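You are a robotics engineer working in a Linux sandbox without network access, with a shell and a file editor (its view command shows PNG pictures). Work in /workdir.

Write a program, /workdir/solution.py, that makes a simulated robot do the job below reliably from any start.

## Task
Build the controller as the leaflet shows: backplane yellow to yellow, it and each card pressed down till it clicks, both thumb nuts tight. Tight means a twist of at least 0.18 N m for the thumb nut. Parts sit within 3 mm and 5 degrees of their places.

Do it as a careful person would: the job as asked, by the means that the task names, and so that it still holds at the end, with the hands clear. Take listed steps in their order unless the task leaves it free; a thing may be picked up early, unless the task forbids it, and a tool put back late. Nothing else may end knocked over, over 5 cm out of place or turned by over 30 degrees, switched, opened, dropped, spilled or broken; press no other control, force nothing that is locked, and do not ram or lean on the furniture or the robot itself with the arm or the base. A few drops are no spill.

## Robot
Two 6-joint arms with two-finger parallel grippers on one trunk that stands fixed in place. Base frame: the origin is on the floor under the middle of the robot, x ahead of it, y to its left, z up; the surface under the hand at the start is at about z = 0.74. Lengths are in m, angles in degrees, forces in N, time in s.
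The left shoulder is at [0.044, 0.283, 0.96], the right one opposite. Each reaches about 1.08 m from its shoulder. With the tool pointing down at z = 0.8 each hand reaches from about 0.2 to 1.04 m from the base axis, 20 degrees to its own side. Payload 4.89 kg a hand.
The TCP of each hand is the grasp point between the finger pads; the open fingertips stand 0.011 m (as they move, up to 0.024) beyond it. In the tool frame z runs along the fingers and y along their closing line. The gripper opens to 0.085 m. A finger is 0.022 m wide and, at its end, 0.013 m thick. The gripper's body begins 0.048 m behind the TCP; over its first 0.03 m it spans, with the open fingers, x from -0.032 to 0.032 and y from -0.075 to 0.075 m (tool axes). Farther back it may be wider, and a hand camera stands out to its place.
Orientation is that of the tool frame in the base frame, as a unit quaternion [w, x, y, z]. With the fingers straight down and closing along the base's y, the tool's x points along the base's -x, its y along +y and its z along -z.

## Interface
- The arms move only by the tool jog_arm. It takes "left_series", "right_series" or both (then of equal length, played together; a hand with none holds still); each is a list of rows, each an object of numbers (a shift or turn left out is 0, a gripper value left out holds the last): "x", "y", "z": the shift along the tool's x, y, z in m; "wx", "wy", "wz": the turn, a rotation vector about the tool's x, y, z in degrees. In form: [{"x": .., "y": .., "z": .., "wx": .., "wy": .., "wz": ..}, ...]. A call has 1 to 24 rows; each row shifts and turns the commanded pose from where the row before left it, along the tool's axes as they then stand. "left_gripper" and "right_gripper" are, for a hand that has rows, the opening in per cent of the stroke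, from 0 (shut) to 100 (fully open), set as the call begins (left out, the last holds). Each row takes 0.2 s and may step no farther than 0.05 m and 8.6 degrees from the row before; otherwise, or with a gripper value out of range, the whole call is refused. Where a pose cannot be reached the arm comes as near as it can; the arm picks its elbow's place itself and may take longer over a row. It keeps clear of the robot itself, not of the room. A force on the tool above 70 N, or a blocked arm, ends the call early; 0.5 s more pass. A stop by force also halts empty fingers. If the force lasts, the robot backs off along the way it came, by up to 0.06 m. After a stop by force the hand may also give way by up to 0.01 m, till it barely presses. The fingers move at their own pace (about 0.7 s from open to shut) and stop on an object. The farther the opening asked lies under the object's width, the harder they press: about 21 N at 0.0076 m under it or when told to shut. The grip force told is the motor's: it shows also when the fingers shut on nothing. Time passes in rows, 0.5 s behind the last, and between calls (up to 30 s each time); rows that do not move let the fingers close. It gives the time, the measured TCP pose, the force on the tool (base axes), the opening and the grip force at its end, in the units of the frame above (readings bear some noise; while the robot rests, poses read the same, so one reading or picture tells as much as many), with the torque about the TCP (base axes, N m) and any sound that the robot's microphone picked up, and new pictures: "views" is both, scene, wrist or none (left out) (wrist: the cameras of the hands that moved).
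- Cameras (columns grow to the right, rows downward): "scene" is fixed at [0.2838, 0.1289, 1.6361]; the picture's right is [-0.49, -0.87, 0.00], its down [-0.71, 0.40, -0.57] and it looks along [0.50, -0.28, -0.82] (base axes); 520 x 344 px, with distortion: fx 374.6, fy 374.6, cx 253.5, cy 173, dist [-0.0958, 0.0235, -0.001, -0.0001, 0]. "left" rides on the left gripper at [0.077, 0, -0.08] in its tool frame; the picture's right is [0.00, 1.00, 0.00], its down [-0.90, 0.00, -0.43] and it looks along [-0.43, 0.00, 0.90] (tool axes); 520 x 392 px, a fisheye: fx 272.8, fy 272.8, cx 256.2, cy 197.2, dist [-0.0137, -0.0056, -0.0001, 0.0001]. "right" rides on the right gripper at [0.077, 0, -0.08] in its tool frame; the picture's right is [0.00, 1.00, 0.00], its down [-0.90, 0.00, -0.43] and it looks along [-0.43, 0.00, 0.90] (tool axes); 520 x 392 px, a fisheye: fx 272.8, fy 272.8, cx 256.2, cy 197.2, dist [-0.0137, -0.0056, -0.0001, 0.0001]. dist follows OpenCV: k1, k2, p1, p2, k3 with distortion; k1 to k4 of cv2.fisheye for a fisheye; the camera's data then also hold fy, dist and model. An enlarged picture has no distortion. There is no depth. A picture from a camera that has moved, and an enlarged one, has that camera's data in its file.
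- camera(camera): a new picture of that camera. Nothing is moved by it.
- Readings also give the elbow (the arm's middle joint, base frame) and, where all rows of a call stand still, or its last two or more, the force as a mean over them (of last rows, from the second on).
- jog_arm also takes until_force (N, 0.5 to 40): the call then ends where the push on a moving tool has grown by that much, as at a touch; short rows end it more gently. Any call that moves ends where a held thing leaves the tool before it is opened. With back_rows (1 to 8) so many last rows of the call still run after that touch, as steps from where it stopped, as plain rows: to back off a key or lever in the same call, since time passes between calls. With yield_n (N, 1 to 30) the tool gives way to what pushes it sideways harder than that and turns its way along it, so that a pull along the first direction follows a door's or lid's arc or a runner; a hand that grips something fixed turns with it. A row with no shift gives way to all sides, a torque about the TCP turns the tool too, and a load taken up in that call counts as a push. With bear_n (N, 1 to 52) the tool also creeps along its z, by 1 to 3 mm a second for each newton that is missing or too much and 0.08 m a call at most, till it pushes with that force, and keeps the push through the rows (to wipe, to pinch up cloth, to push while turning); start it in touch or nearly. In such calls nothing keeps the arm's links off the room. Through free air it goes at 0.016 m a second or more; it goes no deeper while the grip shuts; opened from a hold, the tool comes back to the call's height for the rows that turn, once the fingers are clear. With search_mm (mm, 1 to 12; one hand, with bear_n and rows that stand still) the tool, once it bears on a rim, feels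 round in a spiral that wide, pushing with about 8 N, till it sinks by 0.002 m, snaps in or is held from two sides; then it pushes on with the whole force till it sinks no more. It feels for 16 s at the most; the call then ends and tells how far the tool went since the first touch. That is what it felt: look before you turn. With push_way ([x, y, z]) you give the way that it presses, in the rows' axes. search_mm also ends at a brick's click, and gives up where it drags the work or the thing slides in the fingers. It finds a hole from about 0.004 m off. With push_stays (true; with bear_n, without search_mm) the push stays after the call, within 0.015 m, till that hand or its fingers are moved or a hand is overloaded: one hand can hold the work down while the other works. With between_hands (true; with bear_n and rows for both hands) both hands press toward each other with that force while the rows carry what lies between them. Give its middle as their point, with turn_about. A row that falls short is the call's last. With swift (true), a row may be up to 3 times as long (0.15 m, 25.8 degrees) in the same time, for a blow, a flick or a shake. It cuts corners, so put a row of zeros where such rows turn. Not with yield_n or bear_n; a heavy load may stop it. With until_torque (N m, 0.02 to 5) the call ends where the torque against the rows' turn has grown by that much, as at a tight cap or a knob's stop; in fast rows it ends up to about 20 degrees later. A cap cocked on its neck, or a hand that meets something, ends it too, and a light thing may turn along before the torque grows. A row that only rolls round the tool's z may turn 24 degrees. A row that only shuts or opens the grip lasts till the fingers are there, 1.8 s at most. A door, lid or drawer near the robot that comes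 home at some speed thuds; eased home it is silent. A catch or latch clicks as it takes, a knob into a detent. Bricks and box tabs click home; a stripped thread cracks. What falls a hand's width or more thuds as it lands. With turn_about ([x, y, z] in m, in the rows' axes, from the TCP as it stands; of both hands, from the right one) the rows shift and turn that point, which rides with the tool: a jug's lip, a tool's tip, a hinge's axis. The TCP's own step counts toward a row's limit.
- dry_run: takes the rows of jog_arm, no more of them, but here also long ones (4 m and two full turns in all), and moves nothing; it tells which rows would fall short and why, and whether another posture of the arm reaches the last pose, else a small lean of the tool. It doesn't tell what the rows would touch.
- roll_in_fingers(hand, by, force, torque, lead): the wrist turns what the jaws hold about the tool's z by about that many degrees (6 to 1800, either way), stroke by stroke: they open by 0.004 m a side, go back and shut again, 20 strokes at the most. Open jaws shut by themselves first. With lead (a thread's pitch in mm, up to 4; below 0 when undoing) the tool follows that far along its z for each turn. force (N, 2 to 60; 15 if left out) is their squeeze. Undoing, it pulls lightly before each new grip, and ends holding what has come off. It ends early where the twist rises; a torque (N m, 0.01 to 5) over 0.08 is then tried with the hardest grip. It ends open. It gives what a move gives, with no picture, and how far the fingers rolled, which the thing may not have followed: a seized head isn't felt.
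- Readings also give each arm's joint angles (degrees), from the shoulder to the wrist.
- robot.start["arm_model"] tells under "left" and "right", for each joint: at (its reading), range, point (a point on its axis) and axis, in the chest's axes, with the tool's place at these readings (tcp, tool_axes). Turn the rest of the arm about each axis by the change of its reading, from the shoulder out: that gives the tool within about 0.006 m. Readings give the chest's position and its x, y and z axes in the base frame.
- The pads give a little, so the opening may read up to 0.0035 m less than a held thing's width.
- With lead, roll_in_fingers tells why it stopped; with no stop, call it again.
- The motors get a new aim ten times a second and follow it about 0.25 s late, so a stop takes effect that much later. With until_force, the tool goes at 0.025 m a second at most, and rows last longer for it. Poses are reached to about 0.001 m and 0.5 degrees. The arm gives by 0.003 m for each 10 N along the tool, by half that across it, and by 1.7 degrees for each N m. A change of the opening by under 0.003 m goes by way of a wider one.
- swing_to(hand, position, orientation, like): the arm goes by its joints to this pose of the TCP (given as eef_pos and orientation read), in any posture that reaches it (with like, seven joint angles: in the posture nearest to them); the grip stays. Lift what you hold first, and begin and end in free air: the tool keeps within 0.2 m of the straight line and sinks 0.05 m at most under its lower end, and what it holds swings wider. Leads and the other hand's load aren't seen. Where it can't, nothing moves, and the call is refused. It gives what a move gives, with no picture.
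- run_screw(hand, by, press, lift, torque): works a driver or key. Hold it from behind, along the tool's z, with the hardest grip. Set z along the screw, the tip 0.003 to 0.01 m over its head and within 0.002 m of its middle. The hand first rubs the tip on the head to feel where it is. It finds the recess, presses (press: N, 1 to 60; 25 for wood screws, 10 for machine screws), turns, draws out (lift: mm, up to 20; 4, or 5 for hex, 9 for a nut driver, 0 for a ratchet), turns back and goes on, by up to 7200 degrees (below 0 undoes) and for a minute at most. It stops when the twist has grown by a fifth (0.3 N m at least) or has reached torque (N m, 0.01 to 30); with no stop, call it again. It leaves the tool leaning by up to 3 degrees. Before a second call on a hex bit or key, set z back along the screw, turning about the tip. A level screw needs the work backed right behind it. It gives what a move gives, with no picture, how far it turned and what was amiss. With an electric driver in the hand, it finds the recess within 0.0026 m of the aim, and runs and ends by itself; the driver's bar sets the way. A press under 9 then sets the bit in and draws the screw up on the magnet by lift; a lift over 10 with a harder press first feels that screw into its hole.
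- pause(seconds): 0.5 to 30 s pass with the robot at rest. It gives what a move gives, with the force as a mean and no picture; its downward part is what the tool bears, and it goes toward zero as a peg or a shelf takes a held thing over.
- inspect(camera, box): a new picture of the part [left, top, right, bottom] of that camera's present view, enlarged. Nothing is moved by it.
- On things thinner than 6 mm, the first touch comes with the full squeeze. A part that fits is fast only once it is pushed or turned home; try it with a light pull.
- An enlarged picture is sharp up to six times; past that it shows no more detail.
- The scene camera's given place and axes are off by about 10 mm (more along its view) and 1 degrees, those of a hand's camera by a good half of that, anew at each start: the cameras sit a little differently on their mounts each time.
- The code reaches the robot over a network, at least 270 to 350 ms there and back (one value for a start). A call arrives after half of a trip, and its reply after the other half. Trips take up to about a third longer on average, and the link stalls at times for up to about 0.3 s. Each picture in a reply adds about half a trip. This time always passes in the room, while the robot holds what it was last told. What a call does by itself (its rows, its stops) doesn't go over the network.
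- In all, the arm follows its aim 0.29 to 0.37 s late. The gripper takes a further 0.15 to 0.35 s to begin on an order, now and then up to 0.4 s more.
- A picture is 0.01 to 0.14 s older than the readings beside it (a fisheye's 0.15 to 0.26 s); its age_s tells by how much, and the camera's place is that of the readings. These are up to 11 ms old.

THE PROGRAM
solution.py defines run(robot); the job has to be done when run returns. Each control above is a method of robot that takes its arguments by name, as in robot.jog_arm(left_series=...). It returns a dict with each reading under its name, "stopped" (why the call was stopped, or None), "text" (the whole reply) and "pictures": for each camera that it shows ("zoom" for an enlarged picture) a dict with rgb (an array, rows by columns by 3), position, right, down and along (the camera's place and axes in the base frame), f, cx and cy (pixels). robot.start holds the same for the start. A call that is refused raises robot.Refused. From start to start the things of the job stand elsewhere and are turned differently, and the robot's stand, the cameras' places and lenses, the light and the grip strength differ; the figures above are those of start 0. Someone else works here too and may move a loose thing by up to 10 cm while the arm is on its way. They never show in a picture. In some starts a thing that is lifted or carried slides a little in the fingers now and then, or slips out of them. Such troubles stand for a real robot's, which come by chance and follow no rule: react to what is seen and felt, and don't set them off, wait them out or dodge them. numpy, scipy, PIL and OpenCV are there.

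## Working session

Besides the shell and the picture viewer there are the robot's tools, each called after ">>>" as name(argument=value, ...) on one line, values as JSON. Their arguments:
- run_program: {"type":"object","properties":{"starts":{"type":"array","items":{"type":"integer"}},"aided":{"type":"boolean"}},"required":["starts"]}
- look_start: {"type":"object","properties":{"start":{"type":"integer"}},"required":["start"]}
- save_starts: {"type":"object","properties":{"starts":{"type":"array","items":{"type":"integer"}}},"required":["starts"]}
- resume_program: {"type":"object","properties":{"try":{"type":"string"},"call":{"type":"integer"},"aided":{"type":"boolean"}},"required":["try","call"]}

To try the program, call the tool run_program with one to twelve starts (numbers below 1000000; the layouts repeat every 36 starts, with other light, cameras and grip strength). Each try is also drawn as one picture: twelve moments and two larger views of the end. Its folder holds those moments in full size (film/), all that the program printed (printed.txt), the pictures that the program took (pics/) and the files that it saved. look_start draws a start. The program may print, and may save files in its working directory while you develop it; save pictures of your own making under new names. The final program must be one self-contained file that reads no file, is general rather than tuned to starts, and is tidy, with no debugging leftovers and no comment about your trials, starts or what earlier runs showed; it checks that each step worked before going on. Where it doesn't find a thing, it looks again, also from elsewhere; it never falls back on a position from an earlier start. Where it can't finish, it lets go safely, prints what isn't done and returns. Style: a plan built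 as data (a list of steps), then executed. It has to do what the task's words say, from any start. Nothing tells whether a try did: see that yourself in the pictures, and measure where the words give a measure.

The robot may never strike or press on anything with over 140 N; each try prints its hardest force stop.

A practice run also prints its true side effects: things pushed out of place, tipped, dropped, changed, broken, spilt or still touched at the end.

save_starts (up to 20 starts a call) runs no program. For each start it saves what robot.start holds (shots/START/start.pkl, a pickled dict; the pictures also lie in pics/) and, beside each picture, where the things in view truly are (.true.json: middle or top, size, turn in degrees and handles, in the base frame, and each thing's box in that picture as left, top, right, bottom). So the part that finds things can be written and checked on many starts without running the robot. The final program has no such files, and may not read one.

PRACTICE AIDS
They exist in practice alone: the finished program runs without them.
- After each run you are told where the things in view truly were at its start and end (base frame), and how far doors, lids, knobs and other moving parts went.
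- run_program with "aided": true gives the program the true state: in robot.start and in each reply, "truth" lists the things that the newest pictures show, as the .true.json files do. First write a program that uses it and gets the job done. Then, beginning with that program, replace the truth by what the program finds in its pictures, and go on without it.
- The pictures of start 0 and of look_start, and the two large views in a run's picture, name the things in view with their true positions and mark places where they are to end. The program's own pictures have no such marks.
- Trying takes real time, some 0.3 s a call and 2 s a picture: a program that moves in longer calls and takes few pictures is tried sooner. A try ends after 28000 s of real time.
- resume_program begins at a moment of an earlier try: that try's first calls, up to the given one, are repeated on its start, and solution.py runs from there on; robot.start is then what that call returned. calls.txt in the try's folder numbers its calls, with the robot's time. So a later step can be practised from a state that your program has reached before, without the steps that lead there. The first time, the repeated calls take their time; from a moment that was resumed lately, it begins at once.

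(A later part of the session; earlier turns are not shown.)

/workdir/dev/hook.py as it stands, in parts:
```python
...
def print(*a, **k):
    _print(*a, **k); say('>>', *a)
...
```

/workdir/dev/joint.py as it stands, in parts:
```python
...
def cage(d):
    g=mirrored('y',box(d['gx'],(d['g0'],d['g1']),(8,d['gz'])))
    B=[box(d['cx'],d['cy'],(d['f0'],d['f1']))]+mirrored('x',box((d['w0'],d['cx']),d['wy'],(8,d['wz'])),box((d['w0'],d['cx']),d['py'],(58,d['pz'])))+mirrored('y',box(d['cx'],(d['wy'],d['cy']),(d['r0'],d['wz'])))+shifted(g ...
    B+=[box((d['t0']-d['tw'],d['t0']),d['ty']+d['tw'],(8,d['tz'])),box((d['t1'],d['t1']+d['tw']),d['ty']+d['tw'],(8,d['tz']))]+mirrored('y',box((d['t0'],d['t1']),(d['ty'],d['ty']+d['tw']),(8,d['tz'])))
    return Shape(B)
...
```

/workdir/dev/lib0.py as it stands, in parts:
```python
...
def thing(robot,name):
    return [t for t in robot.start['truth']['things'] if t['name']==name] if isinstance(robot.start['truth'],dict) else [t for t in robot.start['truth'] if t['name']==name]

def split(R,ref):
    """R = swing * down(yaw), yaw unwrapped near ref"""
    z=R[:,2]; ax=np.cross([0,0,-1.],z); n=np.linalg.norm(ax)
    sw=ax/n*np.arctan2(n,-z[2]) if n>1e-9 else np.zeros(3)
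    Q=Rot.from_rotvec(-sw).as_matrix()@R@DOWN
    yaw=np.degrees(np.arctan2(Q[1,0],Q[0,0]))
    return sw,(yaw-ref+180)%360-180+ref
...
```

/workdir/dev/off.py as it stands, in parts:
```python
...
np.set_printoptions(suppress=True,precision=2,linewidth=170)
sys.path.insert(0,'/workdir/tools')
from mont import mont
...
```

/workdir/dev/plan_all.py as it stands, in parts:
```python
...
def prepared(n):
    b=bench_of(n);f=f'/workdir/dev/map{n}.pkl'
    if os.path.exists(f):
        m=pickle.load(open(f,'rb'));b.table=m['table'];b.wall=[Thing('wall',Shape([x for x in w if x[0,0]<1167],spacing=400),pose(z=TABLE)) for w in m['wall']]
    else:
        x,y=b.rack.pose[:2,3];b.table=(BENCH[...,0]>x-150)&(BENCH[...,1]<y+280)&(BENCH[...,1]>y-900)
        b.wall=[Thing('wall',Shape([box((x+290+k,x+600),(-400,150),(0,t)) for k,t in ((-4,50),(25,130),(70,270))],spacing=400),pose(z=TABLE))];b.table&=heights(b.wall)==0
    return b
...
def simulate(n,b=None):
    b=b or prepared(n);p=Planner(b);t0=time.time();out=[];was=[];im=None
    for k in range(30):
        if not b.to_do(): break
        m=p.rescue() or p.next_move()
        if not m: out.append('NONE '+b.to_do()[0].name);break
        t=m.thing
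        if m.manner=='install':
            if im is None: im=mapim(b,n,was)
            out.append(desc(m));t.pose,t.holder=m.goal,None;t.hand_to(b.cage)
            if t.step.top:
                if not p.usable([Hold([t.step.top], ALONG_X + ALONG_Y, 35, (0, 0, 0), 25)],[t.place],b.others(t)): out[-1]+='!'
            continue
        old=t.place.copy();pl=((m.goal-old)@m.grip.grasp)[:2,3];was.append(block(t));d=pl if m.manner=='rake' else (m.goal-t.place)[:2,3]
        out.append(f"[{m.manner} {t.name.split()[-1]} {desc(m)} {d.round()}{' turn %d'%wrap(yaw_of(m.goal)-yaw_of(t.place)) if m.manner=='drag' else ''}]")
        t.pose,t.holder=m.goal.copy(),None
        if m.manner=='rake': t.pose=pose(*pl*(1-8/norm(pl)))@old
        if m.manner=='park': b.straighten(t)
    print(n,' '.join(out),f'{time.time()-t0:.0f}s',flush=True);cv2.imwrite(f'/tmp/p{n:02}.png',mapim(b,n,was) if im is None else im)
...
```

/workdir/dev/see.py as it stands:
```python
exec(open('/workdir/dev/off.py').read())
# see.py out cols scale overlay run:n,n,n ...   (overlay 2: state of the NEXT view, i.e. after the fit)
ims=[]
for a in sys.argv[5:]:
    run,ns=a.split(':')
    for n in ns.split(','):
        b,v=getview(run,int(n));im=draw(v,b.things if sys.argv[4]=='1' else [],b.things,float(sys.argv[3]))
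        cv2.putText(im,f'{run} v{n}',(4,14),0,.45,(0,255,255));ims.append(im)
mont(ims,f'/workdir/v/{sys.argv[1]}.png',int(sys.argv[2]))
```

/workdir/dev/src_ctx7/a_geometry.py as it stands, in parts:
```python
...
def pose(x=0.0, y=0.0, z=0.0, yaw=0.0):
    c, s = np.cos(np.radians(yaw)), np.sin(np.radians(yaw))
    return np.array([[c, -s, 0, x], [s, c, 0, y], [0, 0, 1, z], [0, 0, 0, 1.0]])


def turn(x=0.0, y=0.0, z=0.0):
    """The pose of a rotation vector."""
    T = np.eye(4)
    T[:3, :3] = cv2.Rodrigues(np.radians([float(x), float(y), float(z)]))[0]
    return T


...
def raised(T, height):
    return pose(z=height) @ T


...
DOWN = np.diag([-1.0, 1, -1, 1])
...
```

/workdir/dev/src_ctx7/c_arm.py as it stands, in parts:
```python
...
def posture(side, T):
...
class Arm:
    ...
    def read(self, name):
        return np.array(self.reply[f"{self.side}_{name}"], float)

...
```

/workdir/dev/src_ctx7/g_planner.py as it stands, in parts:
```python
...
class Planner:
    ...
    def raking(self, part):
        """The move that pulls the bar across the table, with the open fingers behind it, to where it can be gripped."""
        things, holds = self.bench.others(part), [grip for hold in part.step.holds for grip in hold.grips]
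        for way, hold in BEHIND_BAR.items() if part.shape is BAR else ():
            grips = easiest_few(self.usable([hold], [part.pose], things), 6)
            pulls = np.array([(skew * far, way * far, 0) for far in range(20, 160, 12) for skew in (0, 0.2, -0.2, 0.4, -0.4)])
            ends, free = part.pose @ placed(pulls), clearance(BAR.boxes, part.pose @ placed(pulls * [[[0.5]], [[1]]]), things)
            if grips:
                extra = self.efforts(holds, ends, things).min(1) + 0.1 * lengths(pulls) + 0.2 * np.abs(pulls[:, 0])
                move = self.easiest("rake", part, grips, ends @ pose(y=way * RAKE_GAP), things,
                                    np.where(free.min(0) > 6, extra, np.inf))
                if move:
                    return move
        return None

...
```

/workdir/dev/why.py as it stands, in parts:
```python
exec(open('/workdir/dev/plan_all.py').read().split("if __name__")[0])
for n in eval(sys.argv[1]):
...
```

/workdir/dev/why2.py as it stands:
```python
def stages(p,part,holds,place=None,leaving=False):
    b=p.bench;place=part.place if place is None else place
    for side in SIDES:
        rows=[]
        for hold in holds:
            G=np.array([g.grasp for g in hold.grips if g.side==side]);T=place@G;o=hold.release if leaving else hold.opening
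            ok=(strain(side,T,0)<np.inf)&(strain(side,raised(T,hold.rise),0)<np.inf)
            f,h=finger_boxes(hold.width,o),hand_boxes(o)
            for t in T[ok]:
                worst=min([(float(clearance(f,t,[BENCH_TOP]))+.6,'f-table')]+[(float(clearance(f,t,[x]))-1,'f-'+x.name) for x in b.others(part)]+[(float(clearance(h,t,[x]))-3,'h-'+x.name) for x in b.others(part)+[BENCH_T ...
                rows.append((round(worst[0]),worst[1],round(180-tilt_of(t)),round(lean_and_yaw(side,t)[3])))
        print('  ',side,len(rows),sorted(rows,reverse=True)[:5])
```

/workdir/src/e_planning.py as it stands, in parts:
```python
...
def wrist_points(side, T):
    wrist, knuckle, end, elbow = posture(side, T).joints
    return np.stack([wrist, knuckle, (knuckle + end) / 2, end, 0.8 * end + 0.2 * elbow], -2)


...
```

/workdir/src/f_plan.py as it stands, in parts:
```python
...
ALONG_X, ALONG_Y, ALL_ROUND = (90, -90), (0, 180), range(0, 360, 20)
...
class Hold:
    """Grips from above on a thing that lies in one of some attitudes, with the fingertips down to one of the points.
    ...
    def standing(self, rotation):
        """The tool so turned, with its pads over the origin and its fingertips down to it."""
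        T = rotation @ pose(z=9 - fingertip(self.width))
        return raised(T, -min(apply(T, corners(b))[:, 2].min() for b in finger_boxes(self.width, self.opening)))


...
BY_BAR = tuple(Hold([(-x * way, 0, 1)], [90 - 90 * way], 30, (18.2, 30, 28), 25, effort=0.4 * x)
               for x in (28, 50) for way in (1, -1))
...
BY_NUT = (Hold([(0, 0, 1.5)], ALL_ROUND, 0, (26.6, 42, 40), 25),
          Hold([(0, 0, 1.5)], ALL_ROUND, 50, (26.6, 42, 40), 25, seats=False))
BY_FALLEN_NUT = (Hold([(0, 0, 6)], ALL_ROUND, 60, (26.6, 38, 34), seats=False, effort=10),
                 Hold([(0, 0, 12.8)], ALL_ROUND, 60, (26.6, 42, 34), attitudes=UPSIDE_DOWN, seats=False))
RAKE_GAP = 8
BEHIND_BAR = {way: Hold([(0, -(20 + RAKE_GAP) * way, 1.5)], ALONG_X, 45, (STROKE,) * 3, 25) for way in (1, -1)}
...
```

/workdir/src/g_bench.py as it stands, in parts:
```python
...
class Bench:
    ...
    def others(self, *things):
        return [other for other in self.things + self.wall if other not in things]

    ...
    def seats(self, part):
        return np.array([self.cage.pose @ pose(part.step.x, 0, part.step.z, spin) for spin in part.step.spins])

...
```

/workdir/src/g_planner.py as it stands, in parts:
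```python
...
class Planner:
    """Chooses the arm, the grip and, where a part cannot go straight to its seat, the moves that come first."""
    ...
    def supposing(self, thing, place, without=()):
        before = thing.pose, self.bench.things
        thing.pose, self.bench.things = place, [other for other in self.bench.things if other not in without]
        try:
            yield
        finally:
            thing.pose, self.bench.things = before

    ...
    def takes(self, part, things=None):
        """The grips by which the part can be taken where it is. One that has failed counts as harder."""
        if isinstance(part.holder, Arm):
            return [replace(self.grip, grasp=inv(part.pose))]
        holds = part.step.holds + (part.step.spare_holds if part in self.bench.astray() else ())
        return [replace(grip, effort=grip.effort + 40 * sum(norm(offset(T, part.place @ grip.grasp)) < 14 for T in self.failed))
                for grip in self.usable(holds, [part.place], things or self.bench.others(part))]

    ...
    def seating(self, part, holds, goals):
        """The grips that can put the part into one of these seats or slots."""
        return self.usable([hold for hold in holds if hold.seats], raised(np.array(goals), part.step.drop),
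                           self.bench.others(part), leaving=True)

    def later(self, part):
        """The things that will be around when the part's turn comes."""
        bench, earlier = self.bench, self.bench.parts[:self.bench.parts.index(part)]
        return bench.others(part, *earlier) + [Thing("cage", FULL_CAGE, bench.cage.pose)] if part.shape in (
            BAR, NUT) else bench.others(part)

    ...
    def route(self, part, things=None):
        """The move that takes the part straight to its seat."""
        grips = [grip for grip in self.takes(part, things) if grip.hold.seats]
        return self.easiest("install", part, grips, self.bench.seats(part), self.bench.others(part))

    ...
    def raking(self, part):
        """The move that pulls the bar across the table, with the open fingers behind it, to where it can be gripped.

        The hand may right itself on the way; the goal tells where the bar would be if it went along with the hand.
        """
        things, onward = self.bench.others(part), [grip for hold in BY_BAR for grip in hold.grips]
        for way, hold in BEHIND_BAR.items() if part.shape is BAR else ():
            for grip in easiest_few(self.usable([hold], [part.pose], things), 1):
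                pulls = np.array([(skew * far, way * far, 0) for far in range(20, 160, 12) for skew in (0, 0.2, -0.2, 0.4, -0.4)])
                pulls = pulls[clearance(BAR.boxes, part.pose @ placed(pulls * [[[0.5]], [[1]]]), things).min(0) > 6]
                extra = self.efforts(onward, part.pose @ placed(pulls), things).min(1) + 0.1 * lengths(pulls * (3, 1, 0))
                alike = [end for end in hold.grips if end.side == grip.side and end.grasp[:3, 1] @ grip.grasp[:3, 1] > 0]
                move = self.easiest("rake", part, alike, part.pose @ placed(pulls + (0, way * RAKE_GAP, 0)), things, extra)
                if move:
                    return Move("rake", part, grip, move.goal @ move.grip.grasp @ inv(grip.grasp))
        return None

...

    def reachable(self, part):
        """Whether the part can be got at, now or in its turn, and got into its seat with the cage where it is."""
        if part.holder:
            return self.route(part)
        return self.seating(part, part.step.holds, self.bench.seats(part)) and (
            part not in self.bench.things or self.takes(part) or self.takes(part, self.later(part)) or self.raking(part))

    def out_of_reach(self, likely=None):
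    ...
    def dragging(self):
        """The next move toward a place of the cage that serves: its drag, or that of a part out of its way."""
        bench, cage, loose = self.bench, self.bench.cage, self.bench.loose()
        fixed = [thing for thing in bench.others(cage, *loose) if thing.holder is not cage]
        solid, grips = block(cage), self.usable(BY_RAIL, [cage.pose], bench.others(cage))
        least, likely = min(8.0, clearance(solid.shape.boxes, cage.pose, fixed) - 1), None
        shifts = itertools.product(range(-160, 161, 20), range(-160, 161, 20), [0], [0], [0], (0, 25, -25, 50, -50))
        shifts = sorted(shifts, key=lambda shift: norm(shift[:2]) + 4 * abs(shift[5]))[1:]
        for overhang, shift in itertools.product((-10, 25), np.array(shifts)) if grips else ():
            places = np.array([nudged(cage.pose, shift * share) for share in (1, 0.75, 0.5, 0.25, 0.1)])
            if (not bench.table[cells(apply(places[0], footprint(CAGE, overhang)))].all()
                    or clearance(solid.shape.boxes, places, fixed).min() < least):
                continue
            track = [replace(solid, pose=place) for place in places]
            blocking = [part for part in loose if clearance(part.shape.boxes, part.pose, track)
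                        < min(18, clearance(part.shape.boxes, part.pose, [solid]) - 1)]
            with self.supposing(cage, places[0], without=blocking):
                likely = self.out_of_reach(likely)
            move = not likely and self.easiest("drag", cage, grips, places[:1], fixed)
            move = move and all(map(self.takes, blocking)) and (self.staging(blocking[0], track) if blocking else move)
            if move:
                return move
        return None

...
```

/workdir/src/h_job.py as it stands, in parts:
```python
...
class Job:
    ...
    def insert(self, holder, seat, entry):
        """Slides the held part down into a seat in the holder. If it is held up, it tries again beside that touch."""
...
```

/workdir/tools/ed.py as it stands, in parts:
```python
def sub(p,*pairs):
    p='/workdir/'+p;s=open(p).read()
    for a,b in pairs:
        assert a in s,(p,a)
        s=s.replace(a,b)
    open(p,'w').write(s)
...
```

```bash
cd /workdir; export OMP_NUM_THREADS=1; python3 - <<'E'
import sys;sys.path.insert(0,'/workdir/tools')
from ed import *
sub('src/g_planner.py',("[grip for hold in BY_BAR for grip in hold.grips]","[grip for hold in part.step.holds for grip in hold.grips]"))
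sub('src/e_planning.py',('''    wrist, knuckle, end, elbow = posture(side, T).joints
    return np.stack([wrist, knuckle, (knuckle + end) / 2, end, 0.8 * end + 0.2 * elbow], -2)''','''    """The middles of cubes whose bottoms lie as low as the wrist's joints and the thinner links behind them."""
    wrist, knuckle, end, elbow = posture(side, T).joints
    links = np.stack([(knuckle + end) / 2, end, 0.8 * end + 0.2 * elbow]) + (0, 0, 12)
    return np.stack([wrist, knuckle, *links], -2)'''))
sub('src/f_plan.py',("RAKE_GAP = 8","RAKE_GAP = 5"))
sub('dev/plan_all.py',("1-8/norm","1-5/norm"))
E
(timeout 570 python3 dev/plan_all.py "[10,14,20,18,2]" > /tmp/pa0.txt 2>&1 &) ; timeout 570 python3 dev/plan_all.py "[13,34,35,30]" > /tmp/pa1.txt 2>&1; sleep 5; cat /tmp/pa0.txt /tmp/pa1.txt | sort -n
```

```text
10 [drag cage r [-60.   0.] turn 0] [rake bar r30 [-45. -18.]] [lay bar r11 [-129.  -85.]] [lay nut l10 [-234.  -69.]] r l l l5 l5 l5 l10 r5 r10 r l r 18s
13 [lay bar r11 [-246. -226.]] r l l r r5 l15 r15 r r r l r 9s
14 [rake bar r20 [-60.  -8.]] [lay bar r [-115. -382.]] r r r10 r r r5 r r r r r r 12s
18 r r15 l15 r5 l10 l5 l r r l5 [lay nut l [-145. -287.]] r NONE thumb nut 176s
20 [lay nut r [  74. -457.]] [lay nut r [ 115. -329.]] [drag cage r [-40.   0.] turn 0] [rake bar r30 [-90. -73.]] r l5 l5 r5 r5 l20 r15 r5 r10 r5 r r 22s
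30 r r10 r20 r5 r5 r15 r10 r5 r10 NONE retaining bar 199s
34 [drag cage r [-20.   0.] turn 0] [lay bar r12 [-139. -472.]] r r5 r10 r r r5 r5 r5 r10 r r [lay nut l15 [-200. -191.]] r 9s
35 [drag cage r [  0. -80.] turn 0] [lay bar r19 [-174.   61.]] [lay nut l [-103. -319.]] r r r20 r r r10 r5 r r r r r 17s
```

```bash
cd /workdir; export OMP_NUM_THREADS=1; cat > /tmp/m2.py <<'E'
exec(open('/workdir/dev/plan_all.py').read().split("if __name__")[0])
exec(open('/workdir/dev/why2.py').read())
for n in (18,30):
    b=prepared(n);p=Planner(b)
    for nut in b.parts[10:]:
        print(n,nut.pose[:2,3],len(p.takes(nut)),len(p.takes(nut,p.later(nut))));stages(p,nut,BY_NUT)
    w=b.wall[0].shape.boxes;print(w[w[:,1,2]<25][:,:,:2].reshape(-1,4)[:,[0,1,3]].tolist())
E
python3 /tmp/m2.py; python3 - <<'E'
import cv2,numpy as np
ims=[]
for n in (18,30):
    a=cv2.imread(f'/workdir/shots/{n}/pics/000_scene.png');ims.append(cv2.resize(a[20:250,20:340],None,fx=2,fy=2,interpolation=cv2.INTER_CUBIC))
cv2.imwrite('/workdir/v/a.png',np.hstack(ims))
E
```

```text
18 [841. 365.] 202 285
   right 0 []
   left 333 [(2, 'h-blue card', 10, -129), (2, 'f-table', 50, 171), (2, 'f-table', 50, 151), (2, 'f-table', 50, 131), (2, 'f-table', 50, 111)]
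18 [1044.  209.] 0 0
   right 0 []
   left 50 [(-4, 'h-wall', 50, 114), (-4, 'h-wall', 45, 114), (-4, 'h-wall', 45, -66), (-7, 'h-wall', 40, -46), (-8, 'h-wall', 40, 134)]
[[1024.0, -300.0, -270.0], [1008.0, -270.0, -240.0], [1008.0, -240.0, -210.0], [1008.0, -210.0, -180.0], [1008.0, -180.0, -150.0], [1008.0, -150.0, -120.0], [1008.0, -120.0, -90.0], [1000.0, -90.0, -60.0], [1000.0, -60.0, -30.0], [1000.0, -30.0, 0.0], [992.0, 0.0, 30.0], [992.0, 30.0, 60.0], [992.0, 60.0, 90.0], [992.0, 90.0, 120.0], [992.0, 120.0, 150.0], [992.0, 150.0, 180.0], [1080.0, 270.0, 300.0], [1080.0, 300.0, 330.0], [1080.0, 330.0, 360.0], [1064.0, 360.0, 390.0], [1064.0, 390.0, 420.0], [1064.0, 420.0, 450.0], [1064.0, 450.0, 480.0]]
30 [ 759. -171.] 403 362
   right 357 [(2, 'f-table', 50, 172), (2, 'f-table', 50, 152), (2, 'f-table', 50, 132), (2, 'f-table', 50, 112), (2, 'f-table', 50, -108)]
   left 196 [(2, 'f-table', 50, 132), (2, 'f-table', 50, 112), (2, 'f-table', 50, -148), (2, 'f-table', 50, -168), (2, 'f-table', 50, -188)]
30 [1053.   53.] 0 0
   right 0 []
   left 6 [(-28, 'j-blue card', 45, 146), (-28, 'j-blue card', 45, -34), (-31, 'j-blue card', 50, 146), (-31, 'j-blue card', 50, -34), (-32, 'j-blue card', 45, -14)]
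[[1120.0, -360.0, -330.0], [1112.0, -330.0, -300.0], [1112.0, -300.0, -270.0], [1112.0, -270.0, -240.0], [1112.0, -240.0, -210.0], [1104.0, -210.0, -180.0], [1104.0, -180.0, -150.0], [1104.0, -150.0, -120.0], [1104.0, -120.0, -90.0], [1104.0, -90.0, -60.0], [1096.0, -60.0, -30.0], [1096.0, -30.0, 0.0], [1096.0, 0.0, 30.0], [1088.0, 30.0, 60.0], [1080.0, 60.0, 90.0], [1096.0, 90.0, 120.0], [1120.0, 120.0, 150.0], [1120.0, 150.0, 180.0], [1120.0, 180.0, 210.0], [1120.0, 210.0, 240.0], [1112.0, 240.0, 270.0], [1112.0, 270.0, 300.0]]
```

View /workdir/v/a.png

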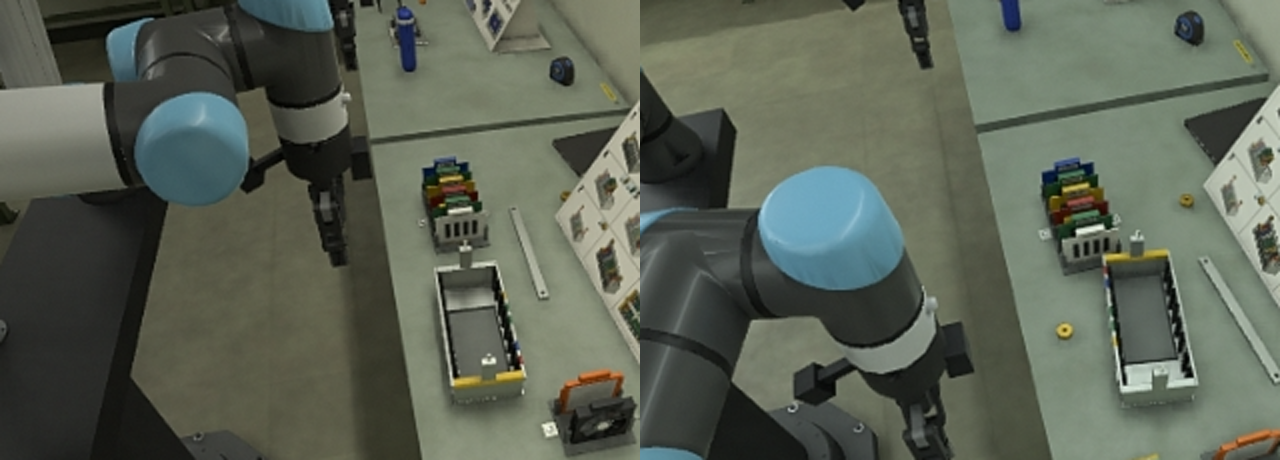

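```bash
cd /workdir; export OMP_NUM_THREADS=1; cat > /tmp/m2.py <<'E'
exec(open('/workdir/dev/plan_all.py').read().split("if __name__")[0])
exec(open('/workdir/dev/why2.py').read())
b=prepared(30);p=Planner(b)
for part in b.parts[1:9]: b.things.remove(part)
nut=b.parts[11]
for dx,dy in ((0,0),(-100,0),(-100,-80)):
  with p.supposing(b.cage,pose(dx,dy)@b.cage.pose):
    stages(p,nut,BY_NUT);stages(p,b.parts[9],[BEHIND_BAR[1]]);print(p.raking(b.parts[9]) is not None)
for yaw in range(-60,0,5):
    row=[]
    for lean in (35,40,45,50,55):
        h=Hold([(0,0,1.5)],[0],0,(26.6,42,40));T=pose(*nut.pose[:3,3])@pose(z=1.5)@h.standing(pose(yaw=yaw)@DOWN@turn(y=-lean))
        if T[0,2]<0: T=pose(*nut.pose[:3,3])@pose(z=1.5)@h.standing(pose(yaw=yaw)@DOWN@turn(y=lean))
        row.append((float(posture('left',T).spare.round()),wrist_points('left',T)[1].round().tolist()))
    print(yaw,[r[0] for r in row],row[2][1])
E
python3 /tmp/m2.py
```

```text
   right 0 []
   left 6 [(-2, 'f-wall', 50, 146), (-2, 'f-wall', 45, 146), (-2, 'f-wall', 45, -34), (-7, 'h-card rack', 45, -14), (-12, 'h-table', 50, -34)]
   right 3 [(-31, 'h-cage', 35, 7), (-35, 'j-cage', 40, 7), (-39, 'j-cage', 45, 7)]
   left 0 []
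False
   right 0 []
   left 6 [(-2, 'f-wall', 50, 146), (-2, 'f-wall', 45, 146), (-2, 'f-wall', 45, -34), (-7, 'h-card rack', 45, -14), (-12, 'h-table', 50, -34)]
   right 3 [(2, 'f-table', 35, 7), (-9, 'j-cage', 40, 7), (-18, 'j-cage', 45, 7)]
   left 0 []
True
   right 0 []
   left 6 [(-2, 'f-wall', 50, 146), (-2, 'f-wall', 45, 146), (-2, 'f-wall', 45, -34), (-7, 'h-card rack', 45, -14), (-12, 'h-table', 50, -34)]
   right 3 [(2, 'j-cage', 35, 7), (-9, 'j-cage', 40, 7), (-25, 'j-cage', 45, 7)]
   left 0 []
True
-60 [-32.0, -23.0, -16.0, -12.0, -10.0] [876.0, 217.0, 885.0]
-55 [-25.0, -16.0, -8.0, -4.0, -2.0] [865.0, 209.0, 880.0]
-50 [-19.0, -9.0, -2.0, 3.0, 5.0] [856.0, 201.0, 876.0]
-45 [-14.0, -4.0, 4.0, 9.0, 11.0] [847.0, 191.0, 872.0]
-40 [-10.0, 0.0, 8.0, 14.0, 16.0] [838.0, 180.0, 870.0]
-35 [-7.0, 4.0, 12.0, 18.0, 20.0] [831.0, 168.0, 868.0]
-30 [-5.0, 6.0, 14.0, 20.0, 23.0] [824.0, 156.0, 866.0]
-25 [-4.0, 7.0, 15.0, 21.0, 24.0] [818.0, 143.0, 865.0]
-20 [-4.0, 7.0, 15.0, 21.0, 24.0] [813.0, 129.0, 864.0]
-15 [-5.0, 6.0, 14.0, 20.0, 23.0] [809.0, 115.0, 864.0]
-10 [-7.0, 3.0, 11.0, 17.0, 20.0] [806.0, 101.0, 864.0]
-5 [-10.0, 0.0, 8.0, 13.0, 15.0] [803.0, 87.0, 864.0]
```

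```bash
cd /workdir; export OMP_NUM_THREADS=1; python3 - <<'E'
import sys;sys.path.insert(0,'/workdir/tools')
from ed import *
sub('src/f_plan.py',('''          Hold([(0, 0, 1.5)], ALL_ROUND, 50, (26.6, 42, 40), 25, seats=False))''','''          Hold([(0, 0, 1.5)], ALL_ROUND, 50, (26.6, 42, 40), 25, seats=False),
          Hold([(0, 0, 1.5)], ALL_ROUND, 50, (26.6, 35, 35), 25, cants=(8, -8), seats=False, effort=20))'''))
sub('src/g_planner.py',('''    def reachable(self, part):
        """Whether the part can be got at, now or in its turn, and got into its seat with the cage where it is."""
        if part.holder:
            return self.route(part)
        return self.seating(part, part.step.holds, self.bench.seats(part)) and (
            part not in self.bench.things or self.takes(part) or self.takes(part, self.later(part)) or self.raking(part))
''','''    def accessible(self, part):
        """Whether a loose part can be got at, now or in its turn."""
        return part not in self.bench.things or self.takes(part) or self.takes(part, self.later(part)) or self.raking(part)

    def reachable(self, part):
        """Whether the part can be got into its seat with the cage where it is."""
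        if part.holder:
            return self.route(part)
        return self.seating(part, part.step.holds, self.bench.seats(part)) and self.accessible(part)
'''),('''        fixed = [thing for thing in bench.others(cage, *loose) if thing.holder is not cage]
''','''        with self.supposing(cage, raised(cage.pose, -500)):
            if not all(map(self.accessible, loose)):
                return None
        fixed = [thing for thing in bench.others(cage, *loose) if thing.holder is not cage]
'''))
E
(timeout 570 python3 dev/plan_all.py "[18,2,12,15,16,17,19,21,22,23]" > /tmp/pa0.txt 2>&1 &) ; timeout 570 python3 dev/plan_all.py "[30,24,25,26,27,28,29,31,32,33]" > /tmp/pa1.txt 2>&1; sleep 5; cat /tmp/pa0.txt /tmp/pa1.txt | sort -n
```

```text
2 [lay bar r [  21. -442.]] [drag cage r [-120.  -80.] turn 50] [lay nut l15 [  15. -241.]] [lay nut l10 [-176. -120.]] r r30 l25 r15 l20 l20 l20 r5 r10 r r r 134s
2 [lay bar r [  21. -442.]] [drag cage r [-120.  -80.] turn 50] [lay nut l15 [  15. -241.]] [lay nut l10 [-176. -120.]] r r30 l25 r15 l20 l20 l20 r5 r10 r r r 131s
18 [lay nut l [-145. -323.]] [lay nut l31 [-168.  157.]] r r15 l15 r5 l10 l5 l r r l5 r l 26s
24 [lay nut r10 [-119.   42.]] r r r10 r r r r r r r r r 7s
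25 [lay bar r8 [ -97. -330.]] [lay nut l5 [  -8. -280.]] r r l5 r l l l r r r r l 11s
26 [lay nut l10 [-232.   61.]] [lay nut l25 [-272. -191.]] r r r r r r r r r r r r 11s
27 r r r r r r r r r r l r 7s
28 r l l r r l l5 r r r r r 7s
29 [lay nut l [-209.  140.]] r r l r r r r r r r l r 11s
30 [lay nut r [   9. -489.]] [drag cage r [-80.   0.] turn 0] [rake bar r35 [-131.  -16.]] r r10 l15 r r r15 r10 r5 r10 r r [lay nut l41 [-321.  -47.]] r 66s
31 [lay backplane r [37.  0.]] [lay bar r8 [-142. -541.]] r r r10 r r r5 r r r r r r 11s
32 [lay backplane r [ 45. -76.]] [lay bar r12 [-194. -642.]] [lay nut l [-183.   86.]] r r r r r r r r r r r r 13s
33 [lay nut l35 [-135.  333.]] r l l5 r r5 r20 r15 r r r l r 8s
```

```bash
cd /workdir; cat /tmp/pa0.txt | tr -d '\0' | sort -n | uniq; python3 dev/sum.py 029 | cut -c1-420
```

```text
2 [lay bar r [  21. -442.]] [drag cage r [-120.  -80.] turn 50] [lay nut l15 [  15. -241.]] [lay nut l10 [-176. -120.]] r r30 l25 r15 l20 l20 l20 r5 r10 r r r 131s
2 [lay bar r [  21. -442.]] [drag cage r [-120.  -80.] turn 50] [lay nut l15 [  15. -241.]] [lay nut l10 [-176. -120.]] r r30 l25 r15 l20 l20 l20 r5 r10 r r r 134s
12 [lay bar r11 [ -84. -495.]] [lay nut r31 [ -88. -265.]] r r10 r20 r r r15 r10 r5 r10 r r r 10s
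18 [lay nut l [-145. -323.]] [lay nut l31 [-168.  157.]] r r15 l15 r5 l10 l5 l r r l5 r l 26s
029_start15 lay-nut WINDOW 1 26s 
   DROP@v7 [slip] <v17 ok e2 t179/180> lay-nut <v28 ok e1 t91/90> NONE bac NONE red NONE blu 
   DROP@v37 [slip] <v47 ok e1 t89/89> lay-blue <v58 ok e0 t89/89> lay-blue <v69 ok e0 t88/89> park-blue NONE blu NONE whi 
   DROP@v77 [slip] <v87 no e1 t47/47> <v92 no e67 t69/47> <v97 no e33 t90/47> strays <v111 ok e396 t90/47> NONE NONE >> Stopped: the next part is out of reach. 1057s >> Not done: white card, green card, green card, yellow card
029_start17 lay-bar WINDOW 0 26s 
   DROP@v7 [slip] <v17 ok e1 t0/0> lay-nut 
   DROP@v19 [slip] <v29 ok e1 t0/0> lay-bar bac 
   DROP@v33 [slip] <v43 ok e0 t0/0> bac red blu whi gre gre yel fil 
   DROP@v67 [slip] <v77 ok e1 t90/90> fil* fan 
   DROP@v83 [slip] <v93 ok e2 t0/0 cage> bar nut CAPPED 1514s
029_start19 drag-cage WINDOW 3 25s lay-nut 
   DROP@v10 [slip] <v20 ok e1 t0/0> lay-nut bac [backplane lay elsewhere] bac red ^ ^ blu whi 
   DROP@v40 [slip] <v50 ok e1 t71/71> NONE drag-cage <v63 no e193 t134/90> <v68 no e176 t41/90> <v73 no e152 t109/90> strays <v87 no e439 t140/90> <v92 no e443 t142/90> <v97 no e453 t12/90> <v107 no e186 t102/90> <v112 no e199 t109/90> <v117 no e240 t37/90> <v127 no e422 t117/90> <v132 no e394 t128/90> <v137 no e415 t92/90> strays <v152 no e275 t107/90> <v157 ok e189 t89/90> NONE NONE >> Stopped: the next part is out
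029_start22 lay-nut WINDOW 5 26s bac red blu whi gre gre yel fil 
   DROP@v33 [slip] <v43 ok e1 t68/68> park-filter ^ ^ fil ^ fan bar 
   DROP@v58 [slip] <v68 ok e2 t5/0> lay-bar bar nut nut >> The controller is built. 1436s
029_start24 lay-nut WINDOW 7 27s bac red [slip] <v23 ok e1 t0/2 rack> red blu [slip] <v38 ok e2 t0/2 rack> blu whi gre gre yel [slip] <v63 ok e1 t0/2 rack> yel fil 
   DROP@v68 [slip] <v78 ok e1 t91/90> NONE NONE >> Stopped: the next part is out of reach. 952s >> Not done: air filter, fan cassette, retaining bar, thumb 
029_start25 rake-bar lay-nut WINDOW 1 83s [slip] <v20 no e10 t84/180> strays <v34 ok e1 t0/180> lay-nut [nut lay elsewhere] lay-nut bac red 
   DROP@v46 [slip] <v56 no e?> <v61 no e?> <v66 no e?> strays <v80 ok e?> park-red red ^ blu 
   DROP@v88 [slip] <v98 ok e?> lay-blue <v109 ok e?> lay-blue <v120 ok e?> lay-blue <v131 ok e?> lay-blue <v142 ok e?> lay-blue <v153 ok e?> lay-blue CAPPED 1502s
029_start26 lay-nut WINDOW 7 26s lay-nut bac red [slip] <v25 ok e1 t0/2 rack> red blu whi gre gre yel fil 
   DROP@v45 [slip] <v55 ok e1 t48/49> fil* [slip] <v66 ok e1 t34/35> fil* fan 
   DROP@v71 [slip] <v81 ok e1 t15/15> fan* bar nut nut 
   DROP@v92 [slip] <v102 ok e2 t0/180> nut [nut lay elsewhere] nut [nut lay elsewhere] nut [nut lay elsewhere] nut [nut lay elsewhere] nut CAPPED 1502s
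029_start27 lay-nut WINDOW 3 27s bac red blu whi 
   DROP@v19 [slip] <v29 ok e2 t41/41> lay-white <v40 ok e1 t89/89> whi* [fingers missed white] <v51 ok e3 t88/89> lay-white <v62 ok e1 t88/89> park-white whi gre gre 
   DROP@v72 [slip] <v82 ok e2 t105/104> lay-green <v93 ok e2 t89/89> lay-green <v104 ok e1 t87/89> lay-green <v115 ok e1 t88/89> lay-green <v126 ok e2 t89/89> lay-green <v137 ok e1 t89/89> lay-green CAPPED 1500s
029_start29 lay-nut WINDOW 3 27s 
   DROP@v7 [slip] <v17 ok e1 t6/0> lay-nut bac [slip] <v30 ok e1 t0/0> bac red [slip] <v46 ok e1 t0/2 rack> red blu whi gre 
   DROP@v57 [slip] <v67 no e13 t91/1> <v72 no e33 t50/1> <v77 no e25 t119/1> strays <v91 ok e1 t89/89> gre* ^ [green is not in its seat] <v104 ok e1 t19/19> gre* gre 
   DROP@v108 [slip] <v118 ok e1 t92/91> NONE drag-cage <v131 ok e1 t92/91> lay-green <v142 ok e0 t87/89> lay-green CAPPED 1528s
029_start31 lay-backplane WINDOW 5 27s rake-bar bac [slip] <v22 ok e2 t31/31> bac* red blu whi gre gre 
   DROP@v39 [slip] <v49 ok e2 t89/89> NONE drag-cage <v62 ok e1 t89/89> NONE drag-cage <v75 ok e0 t89/89> lay-green <v86 ok e1 t89/89> gre* ^ [green is not in its seat] <v99 ok e2 t19/20> gre* yel 
   DROP@v103 [slip] <v113 ok e1 t102/102> NONE NONE >> Stopped: the next part is out of reach. 1330s >> Not done: yellow card, air filter, fan cassette, retainin
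029_start32 drag-cage WINDOW 3 26s lay-backplane rake-bar lay-nut bac red blu whi 
   DROP@v28 [slip] <v38 ok e0 t90/90> NONE drag-cage <v51 ok e1 t88/89> NONE drag-cage <v64 ok e1 t89/89> whi* gre 
   DROP@v68 [slip] <v78 ok e1 t38/38> NONE NONE >> Stopped: the next part is out of reach. 903s >> Not done: green card, green card, yellow card, air filter
029_start33 lay-bar WINDOW 3 26s 
   DROP@v7 [slip] <v17 ok e1 t0/0> lay-nut [nut lay elsewhere] lay-nut 
   DROP@v23 [slip] <v33 ok e1 t0/0> lay-bar lay-nut bac red blu whi 
   DROP@v49 [slip] <v59 ok e2 t90/90> NONE drag-cage <v72 ok e2 t91/90> lay-white <v83 ok e1 t89/89> whi* [white is not in its seat] <v95 ok e2 t19/20> whi* gre 
   DROP@v99 [slip] <v109 ok e5 t0/1> NONE NONE >> Stopped: the next part is out of reach. 1142s >> Not done: green card, green card, yellow card, air filter
```

```bash
cd /workdir; export OMP_NUM_THREADS=1; cat dev/see.py >/dev/null; python3 dev/see.py a 5 0.5 0 029_start15:43,83 029_start17:73 029_start19:46 029_start22:39 029_start24:74 029_start25:76,94 029_start26:51,62,77 029_start27:25,78 029_start29:87,100,114 029_start31:45,109 029_start32:34,74 029_start33:55,105; python3 -c "
import cv2;print(cv2.imread('/workdir/v/a.png').shape)"
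```

```text
(1300, 1300, 3)
```

View /workdir/v/a.png

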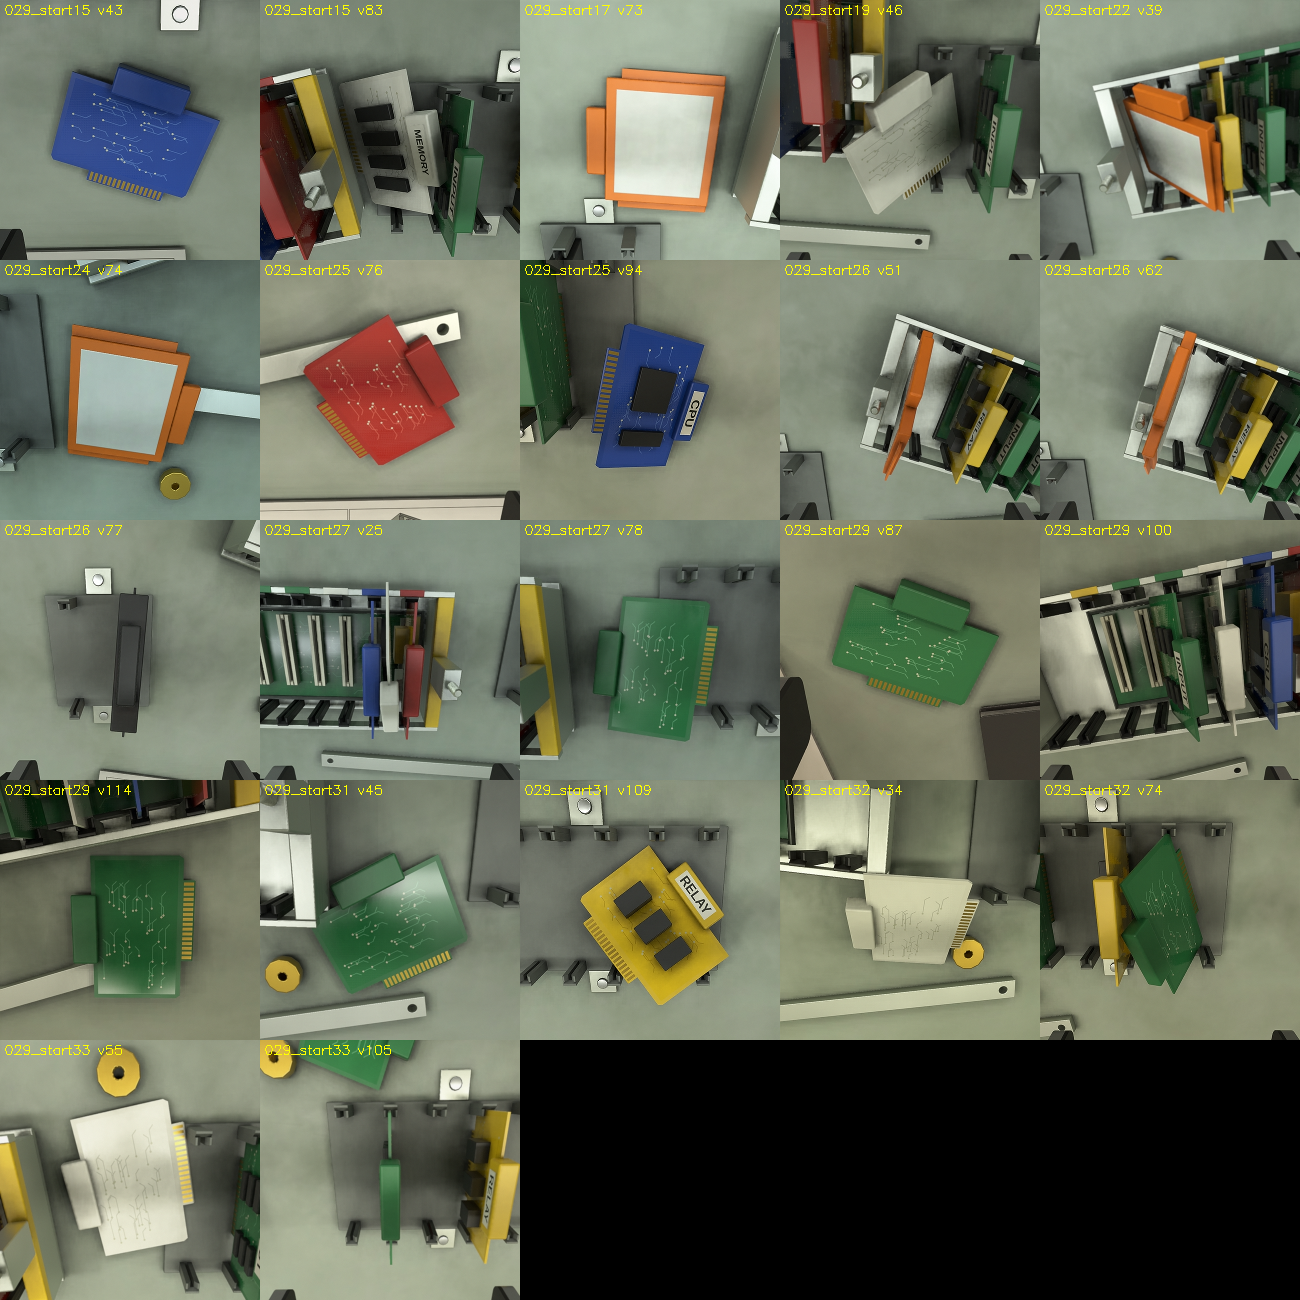

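```bash
cd /workdir; cat dev/drops3.py dev/drops4.py | head -60; grep -nE "\[(2[0-9][0-9]|3[0-9][0-9]|4[0-9][0-9]) .* v(9[1-9]|10[0-9])\]" runs/029_start29/log.txt | cut -c1-200 | head -50
```

```text
exec(open('/workdir/dev/drops.py').read().split("if __name__")[0])
exec(open('/workdir/dev/plan_all.py').read().split("if __name__")[0].split('\n',1)[1])
for a in eval(sys.argv[1]):
    f=f'/workdir/dev/found{a}.pkl'
    if not os.path.exists(f): continue
    s,n=a.split('.');b,V,part,at,t=scene(f'027_start{s}',n);t0=time.time();m=prepared(int(s));b.table,b.wall=m.table,m.wall
    part.pose=pickle.load(open(f,'rb'))[0];b.things.append(part);b.straighten(part);p=Planner(b);out=[]
    for k in range(4):
        m=p.rescue()
        if not m: out.append('NONE' if b.astray() else 'ok');break
        out.append(f'{m.manner} {desc(m)}>{180-tilt_of(m.goal@m.grip.grasp):.0f} w{m.grip.hold.width:.0f} e{m.grip.effort:.0f} tilt {tilt_of(m.goal):.0f}')
        part.pose=m.goal.copy();b.straighten(part)
    print(a,part.name,f'{time.time()-t0:.0f}s',' | '.join(out),flush=True)
exec(open('/workdir/dev/drops.py').read().split("if __name__")[0])
exec(open('/workdir/dev/plan_all.py').read().split("if __name__")[0].split('\n',1)[1])
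def stages(part,things,holds):
    for k,hold in enumerate(holds):
        for side in SIDES if hold.grips else ():
            T=part.place@np.array([g.grasp for g in hold.grips if g.side==side]);ok=strain(side,T,0)<np.inf;c=[ok.sum()]
            f,h=finger_boxes(hold.width,hold.opening),hand_boxes(hold.opening);solid=things+[BENCH_TOP]
            ok&=(strain(side,backed(T,HOVER),0)<np.inf)&(strain(side,raised(T,hold.rise),0)<np.inf);c+=[ok.sum()]
            ok&=clearance(f,T,[BENCH_TOP])>.4;c+=[ok.sum()]
            if not ok.any(): continue
            cf,ch,cw=clearance(f,T,things),clearance(h,T,solid),clearance(JOINT[None],placed(wrist_points(side,T)),solid).min(1)
            m=np.minimum(cf-1,np.minimum(ch-3,cw-8));i=np.where(ok,m,-99).argmax()
            if m[i]>-8: print('   hold',k,side,'w',round(hold.width),[int(x) for x in c],f'best finger {cf[i]:.1f} hand {ch[i]:.1f} wrist {cw[i]:.1f} lean {180-tilt_of(T[i]):.0f}')
for a in eval(sys.argv[1]):
    f=f'/workdir/dev/found{a}.pkl'
    s,n=a.split('.');b,V,part,at,t=scene(f'027_start{s}',n);t0=time.time();m=prepared(int(s));b.table,b.wall=m.table,m.wall
    part.pose=pickle.load(open(f,'rb'))[0];b.things.append(part);b.straighten(part);p=Planner(b);out=[]
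    print(a,part.name,'takes',len(p.takes(part)),'handle at',apply(part.place,(0,0,80)).round(),'foot',part.place[:3,3].round())
    stages(part,b.others(part),part.step.holds+part.step.spare_holds)
for k in (1,2,7,8): print(PLAN[k].name,[len(h.grips)//2 for h in PLAN[k].spare_holds])
124:[329 870s v91]     ranked [(0.82, 89), (0.82, 89), (0.81, 89), (0.8, 88), (0.7, 89)] 4s
125:[329 870s v91]   confirm green card True [1032.  117.  744.] yaw 164 tilt 89 holder None err [0.8 0.  0.2] yaw 6.0 tilt 89 4s
126:[329 870s v91] == install green card left lean 39 w 48 from [1032.  117.  744.] yaw 164 tilt 89 to [ 724. -164.  754.] yaw -80 tilt 0 (0s) rescue
127:[336 894s v92]   grip 0 Ft [-1.2  0.3 -2.6] M [-1.7 -2.2 -2.5] w 47.9
128:[340 904s v93]   fit cage  [-0.6 -0.2 -0.   0.   0.   0. ] sup 0.97 col 0.00 err [-0.4 -0.8  0.2] yaw 0.5 tilt 0
129:[340 904s v93]   fit green card HELD [-3.8 -0.  -5.7  0.   4.  -0. ] sup 0.83 col 0.57 err [-1.8  0.4 -5. ] yaw 0.5 tilt 1
130:[344 913s v93]   touch 20.4 short F [-0.2  1.2  2.3]
131:[349 922s v93]   ease False Ft [ 4.6 -1.  -5.4] M [ -9.5   5.1 -13.1] w 47.9
132:[349 922s v93]   down at 32.9
133:[352 926s v94]   fit cage  [-0.4  0.8 -0.  -0.   0.   0. ] sup 0.91 col 0.00 err [ 0.3 -0.2  0.2] yaw 0.5 tilt 0
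134:[352 926s v94]   fit green card HELD [-9.5 -0.   6.3 -0.   4.6  0. ] sup 0.79 col 0.60 err [-1.1  6.9  1.9] yaw 0.5 tilt 4
135:[355 935s v94]   down at 13.1
136:[356 937s v94]   grip 56 Ft [ 0.2 -0.  -0.3] M [ 1.6 -0.4  2.7] w 56.2
137:[361 949s v94]   touch 4.5 short F [-0.1  0.5  0.9]
138:[367 960s v94]   ease True Ft [-1.   1.  -6.4] M [-2.2  2.6 -4.2] w 0.0
139:[367 960s v94]   down at -6.5
140:[368 962s v94] >> Trouble: the green card is not in its seat.
141:[380 986s v99]     ranked [(1.09, 21), (0.83, 173), (0.82, 21), (0.82, 5), (0.81, 144)] 10s
142:[380 986s v99]     ranked [(1.14, 19), (1.13, 18), (1.09, 21), (1.08, 21), (1.08, 21)] 21s
143:[380 986s v99]   guesses green card at [ 724.8 -162.4  790. ]: ['[ 733. -182.  752.] yaw -80 tilt 19', '[ 725. -236.  775.] yaw 159 tilt 80', '[ 773. -203.  833.] yaw 13 tilt 173'] 52s
144:[390 1032s v104]     ranked [(1.02, 19), (1.0, 19), (0.91, 161), (0.91, 19), (0.9, 161)] 5s
145:[390 1032s v104]   confirm green card True [ 732. -183.  752.] yaw -80 tilt 19 holder None err [-0.1 -0.3 -1. ] yaw 0.4 tilt 19 6s
146:[390 1032s v104] == install green card right lean 11 w 48 from [ 732. -183.  752.] yaw -80 tilt 19 to [ 724. -162.  754.] yaw -80 tilt 0 (0s) rescue
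147:[396 1054s v105]   grip 0 Ft [ 0.9  0.4 -2.1] M [ 5.6 -0.1 -2. ] w 48.1
148:[400 1060s v106]   fit cage  [ 1.4 -0.6  0.  -0.  -0.  -0. ] sup 0.88 col 0.99 err [-0.7 -1.5  0.3] yaw 0.3 tilt 0
149:[400 1060s v106]   fit green card HELD [-0.2  0.2 -0.4 -0.  -0.4 -0.1] sup 0.89 col 0.86 err [-0.7 -0.7  1.5] yaw 0.2 tilt 1
150:[402 1067s v106]   touch -0.5 short F [ 1.1  0.5 -0.1]
151:[408 1078s v106]   ease True Ft [-0.5 -1.1  0.3] M [2.9 1.5 0.5] w 48.1
152:[410 1081s v106]   down at 13.0
153:[411 1083s v106]   grip 56 Ft [ 0.2  0.6 -0.3] M [-0.1  2.3  3.4] w 55.6
154:[416 1094s v106]    ! heard: snap
155:[416 1094s v106]   touch 8.3 short F [ 0.1  0.6 -0.1]
156:[416 1094s v106]   ease False Ft [0.6 0.2 0.1] M [ 2.5 -2.6 -0. ] w 0.0
157:[416 1094s v106]   down at 2.3
158:[417 1096s v106]   pressed green card latched 5
159:[417 1096s v106] == install green card right lean 0 w 12 from [738.  48. 745.] yaw -90 tilt 0 to [ 729. -191.  754.] yaw -80 tilt 0 (0s)
160:[420 1102s v107]   fit card rack  [ 0.7  0.1 -0.   0.   0.   0.1] sup 0.78 col 0.68 
161:[423 1108s v108]   fit green card  [-1.2  0.4 -0.4  0.   0.6 -0.2] sup 0.91 col 0.59 err [-1.1 -0.1 -0.1] yaw -0.3 tilt 1
162:[426 1115s v108]   grip 0 Ft [-0.5 -0.5 -0.2] M [-4.  1.  0.] w 12.0
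163:[428 1120s v108] DROP green card [826. -51. 802.] yaw -86 tilt 0
164:[430 1123s v108] >> Trouble: the part slipped out of the fingers.
```

```bash
cd /workdir; export OMP_NUM_THREADS=1; grep -n "HELD" runs/029_start{15,22,25,27,31,32,33}/log.txt | awk -F'[][]' '{split($4,a," "); if (a[1]^2+a[3]^2+a[5]^2>6) print}' | cut -c1-170; python3 dev/see.py a 4 0.63 1 029_start29:92,93,94 029_start31:87,88,89 029_start33:84,85
```

```text
runs/029_start15/log.txt:89:[250 732s v71]   fit blue card HELD [ 4.6  0.  -2.2  0.  -2.6  0. ] sup 0.93 col 0.98 err [ 0.8  0.4 -0.1] yaw 0.0 tilt 3
runs/029_start22/log.txt:128:[265 628s v46]   fit air filter HELD [-1.2  9.   4.   6.2  0.7 -0.1] sup 0.68 col 0.96 err [0.9 0.3 5.4] yaw 0.0 tilt 2
runs/029_start22/log.txt:133:[274 643s v47]   fit air filter HELD [ 0.1 -6.  -3.3 -4.6  0.2 -0. ] sup 0.83 col 0.98 err [-0.5  0.1  1.3] yaw 0.0 tilt 4
runs/029_start22/log.txt:190:[425 983s v72]   fit retaining bar HELD [ 0.2  0.2 -2.7  0.  -0.7 -0.1] sup 0.83 col 0.24 err [-0.4  0.4 -2.8] yaw -0.7 tilt 0
runs/029_start31/log.txt:46:[113 333s v28]   fit red card HELD [-0.1  0.1 -6.4  0.1  0.1 -0. ] sup 0.81 col 0.68 err [-1.   0.3 -0.6] yaw -0.0 tilt 0
runs/029_start31/log.txt:59:[138 395s v31]   fit blue card HELD [-0.4  3.5  4.6 -0.1 -0.   0.2] sup 0.66 col 0.63 err [-1.3  0.9  5.3] yaw 0.2 tilt 1
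runs/029_start31/log.txt:149:[368 1046s v89]   fit green card HELD [-3.8  0.1 -0.5  0.   2.7  0. ] sup 0.83 col 0.72 err [ 0.4 -2.9 -2. ] yaw -0.3 tilt 3
runs/029_start31/log.txt:164:[415 1178s v101]   fit green card HELD [ 2.9 -0.1 -0.9 -0.  -2.5 -0. ] sup 0.86 col 0.63 err [-0.8  0.3 -0.2] yaw -0.3 tilt 1
runs/029_start32/log.txt:112:[281 781s v66]   fit white card HELD [-1.5  0.7 -3.9  0.3  2.8  0. ] sup 0.91 col 0.17 err [-0.2  1.  -2. ] yaw -0.2 tilt 1
runs/029_start33/log.txt:126:[334 899s v85]   fit white card HELD [10.  -0.1 -2.6 -0.  -6.3 -0. ] sup 0.88 col 0.73 err [-1.  -5.6 -1. ] yaw 0.2 tilt 1
```

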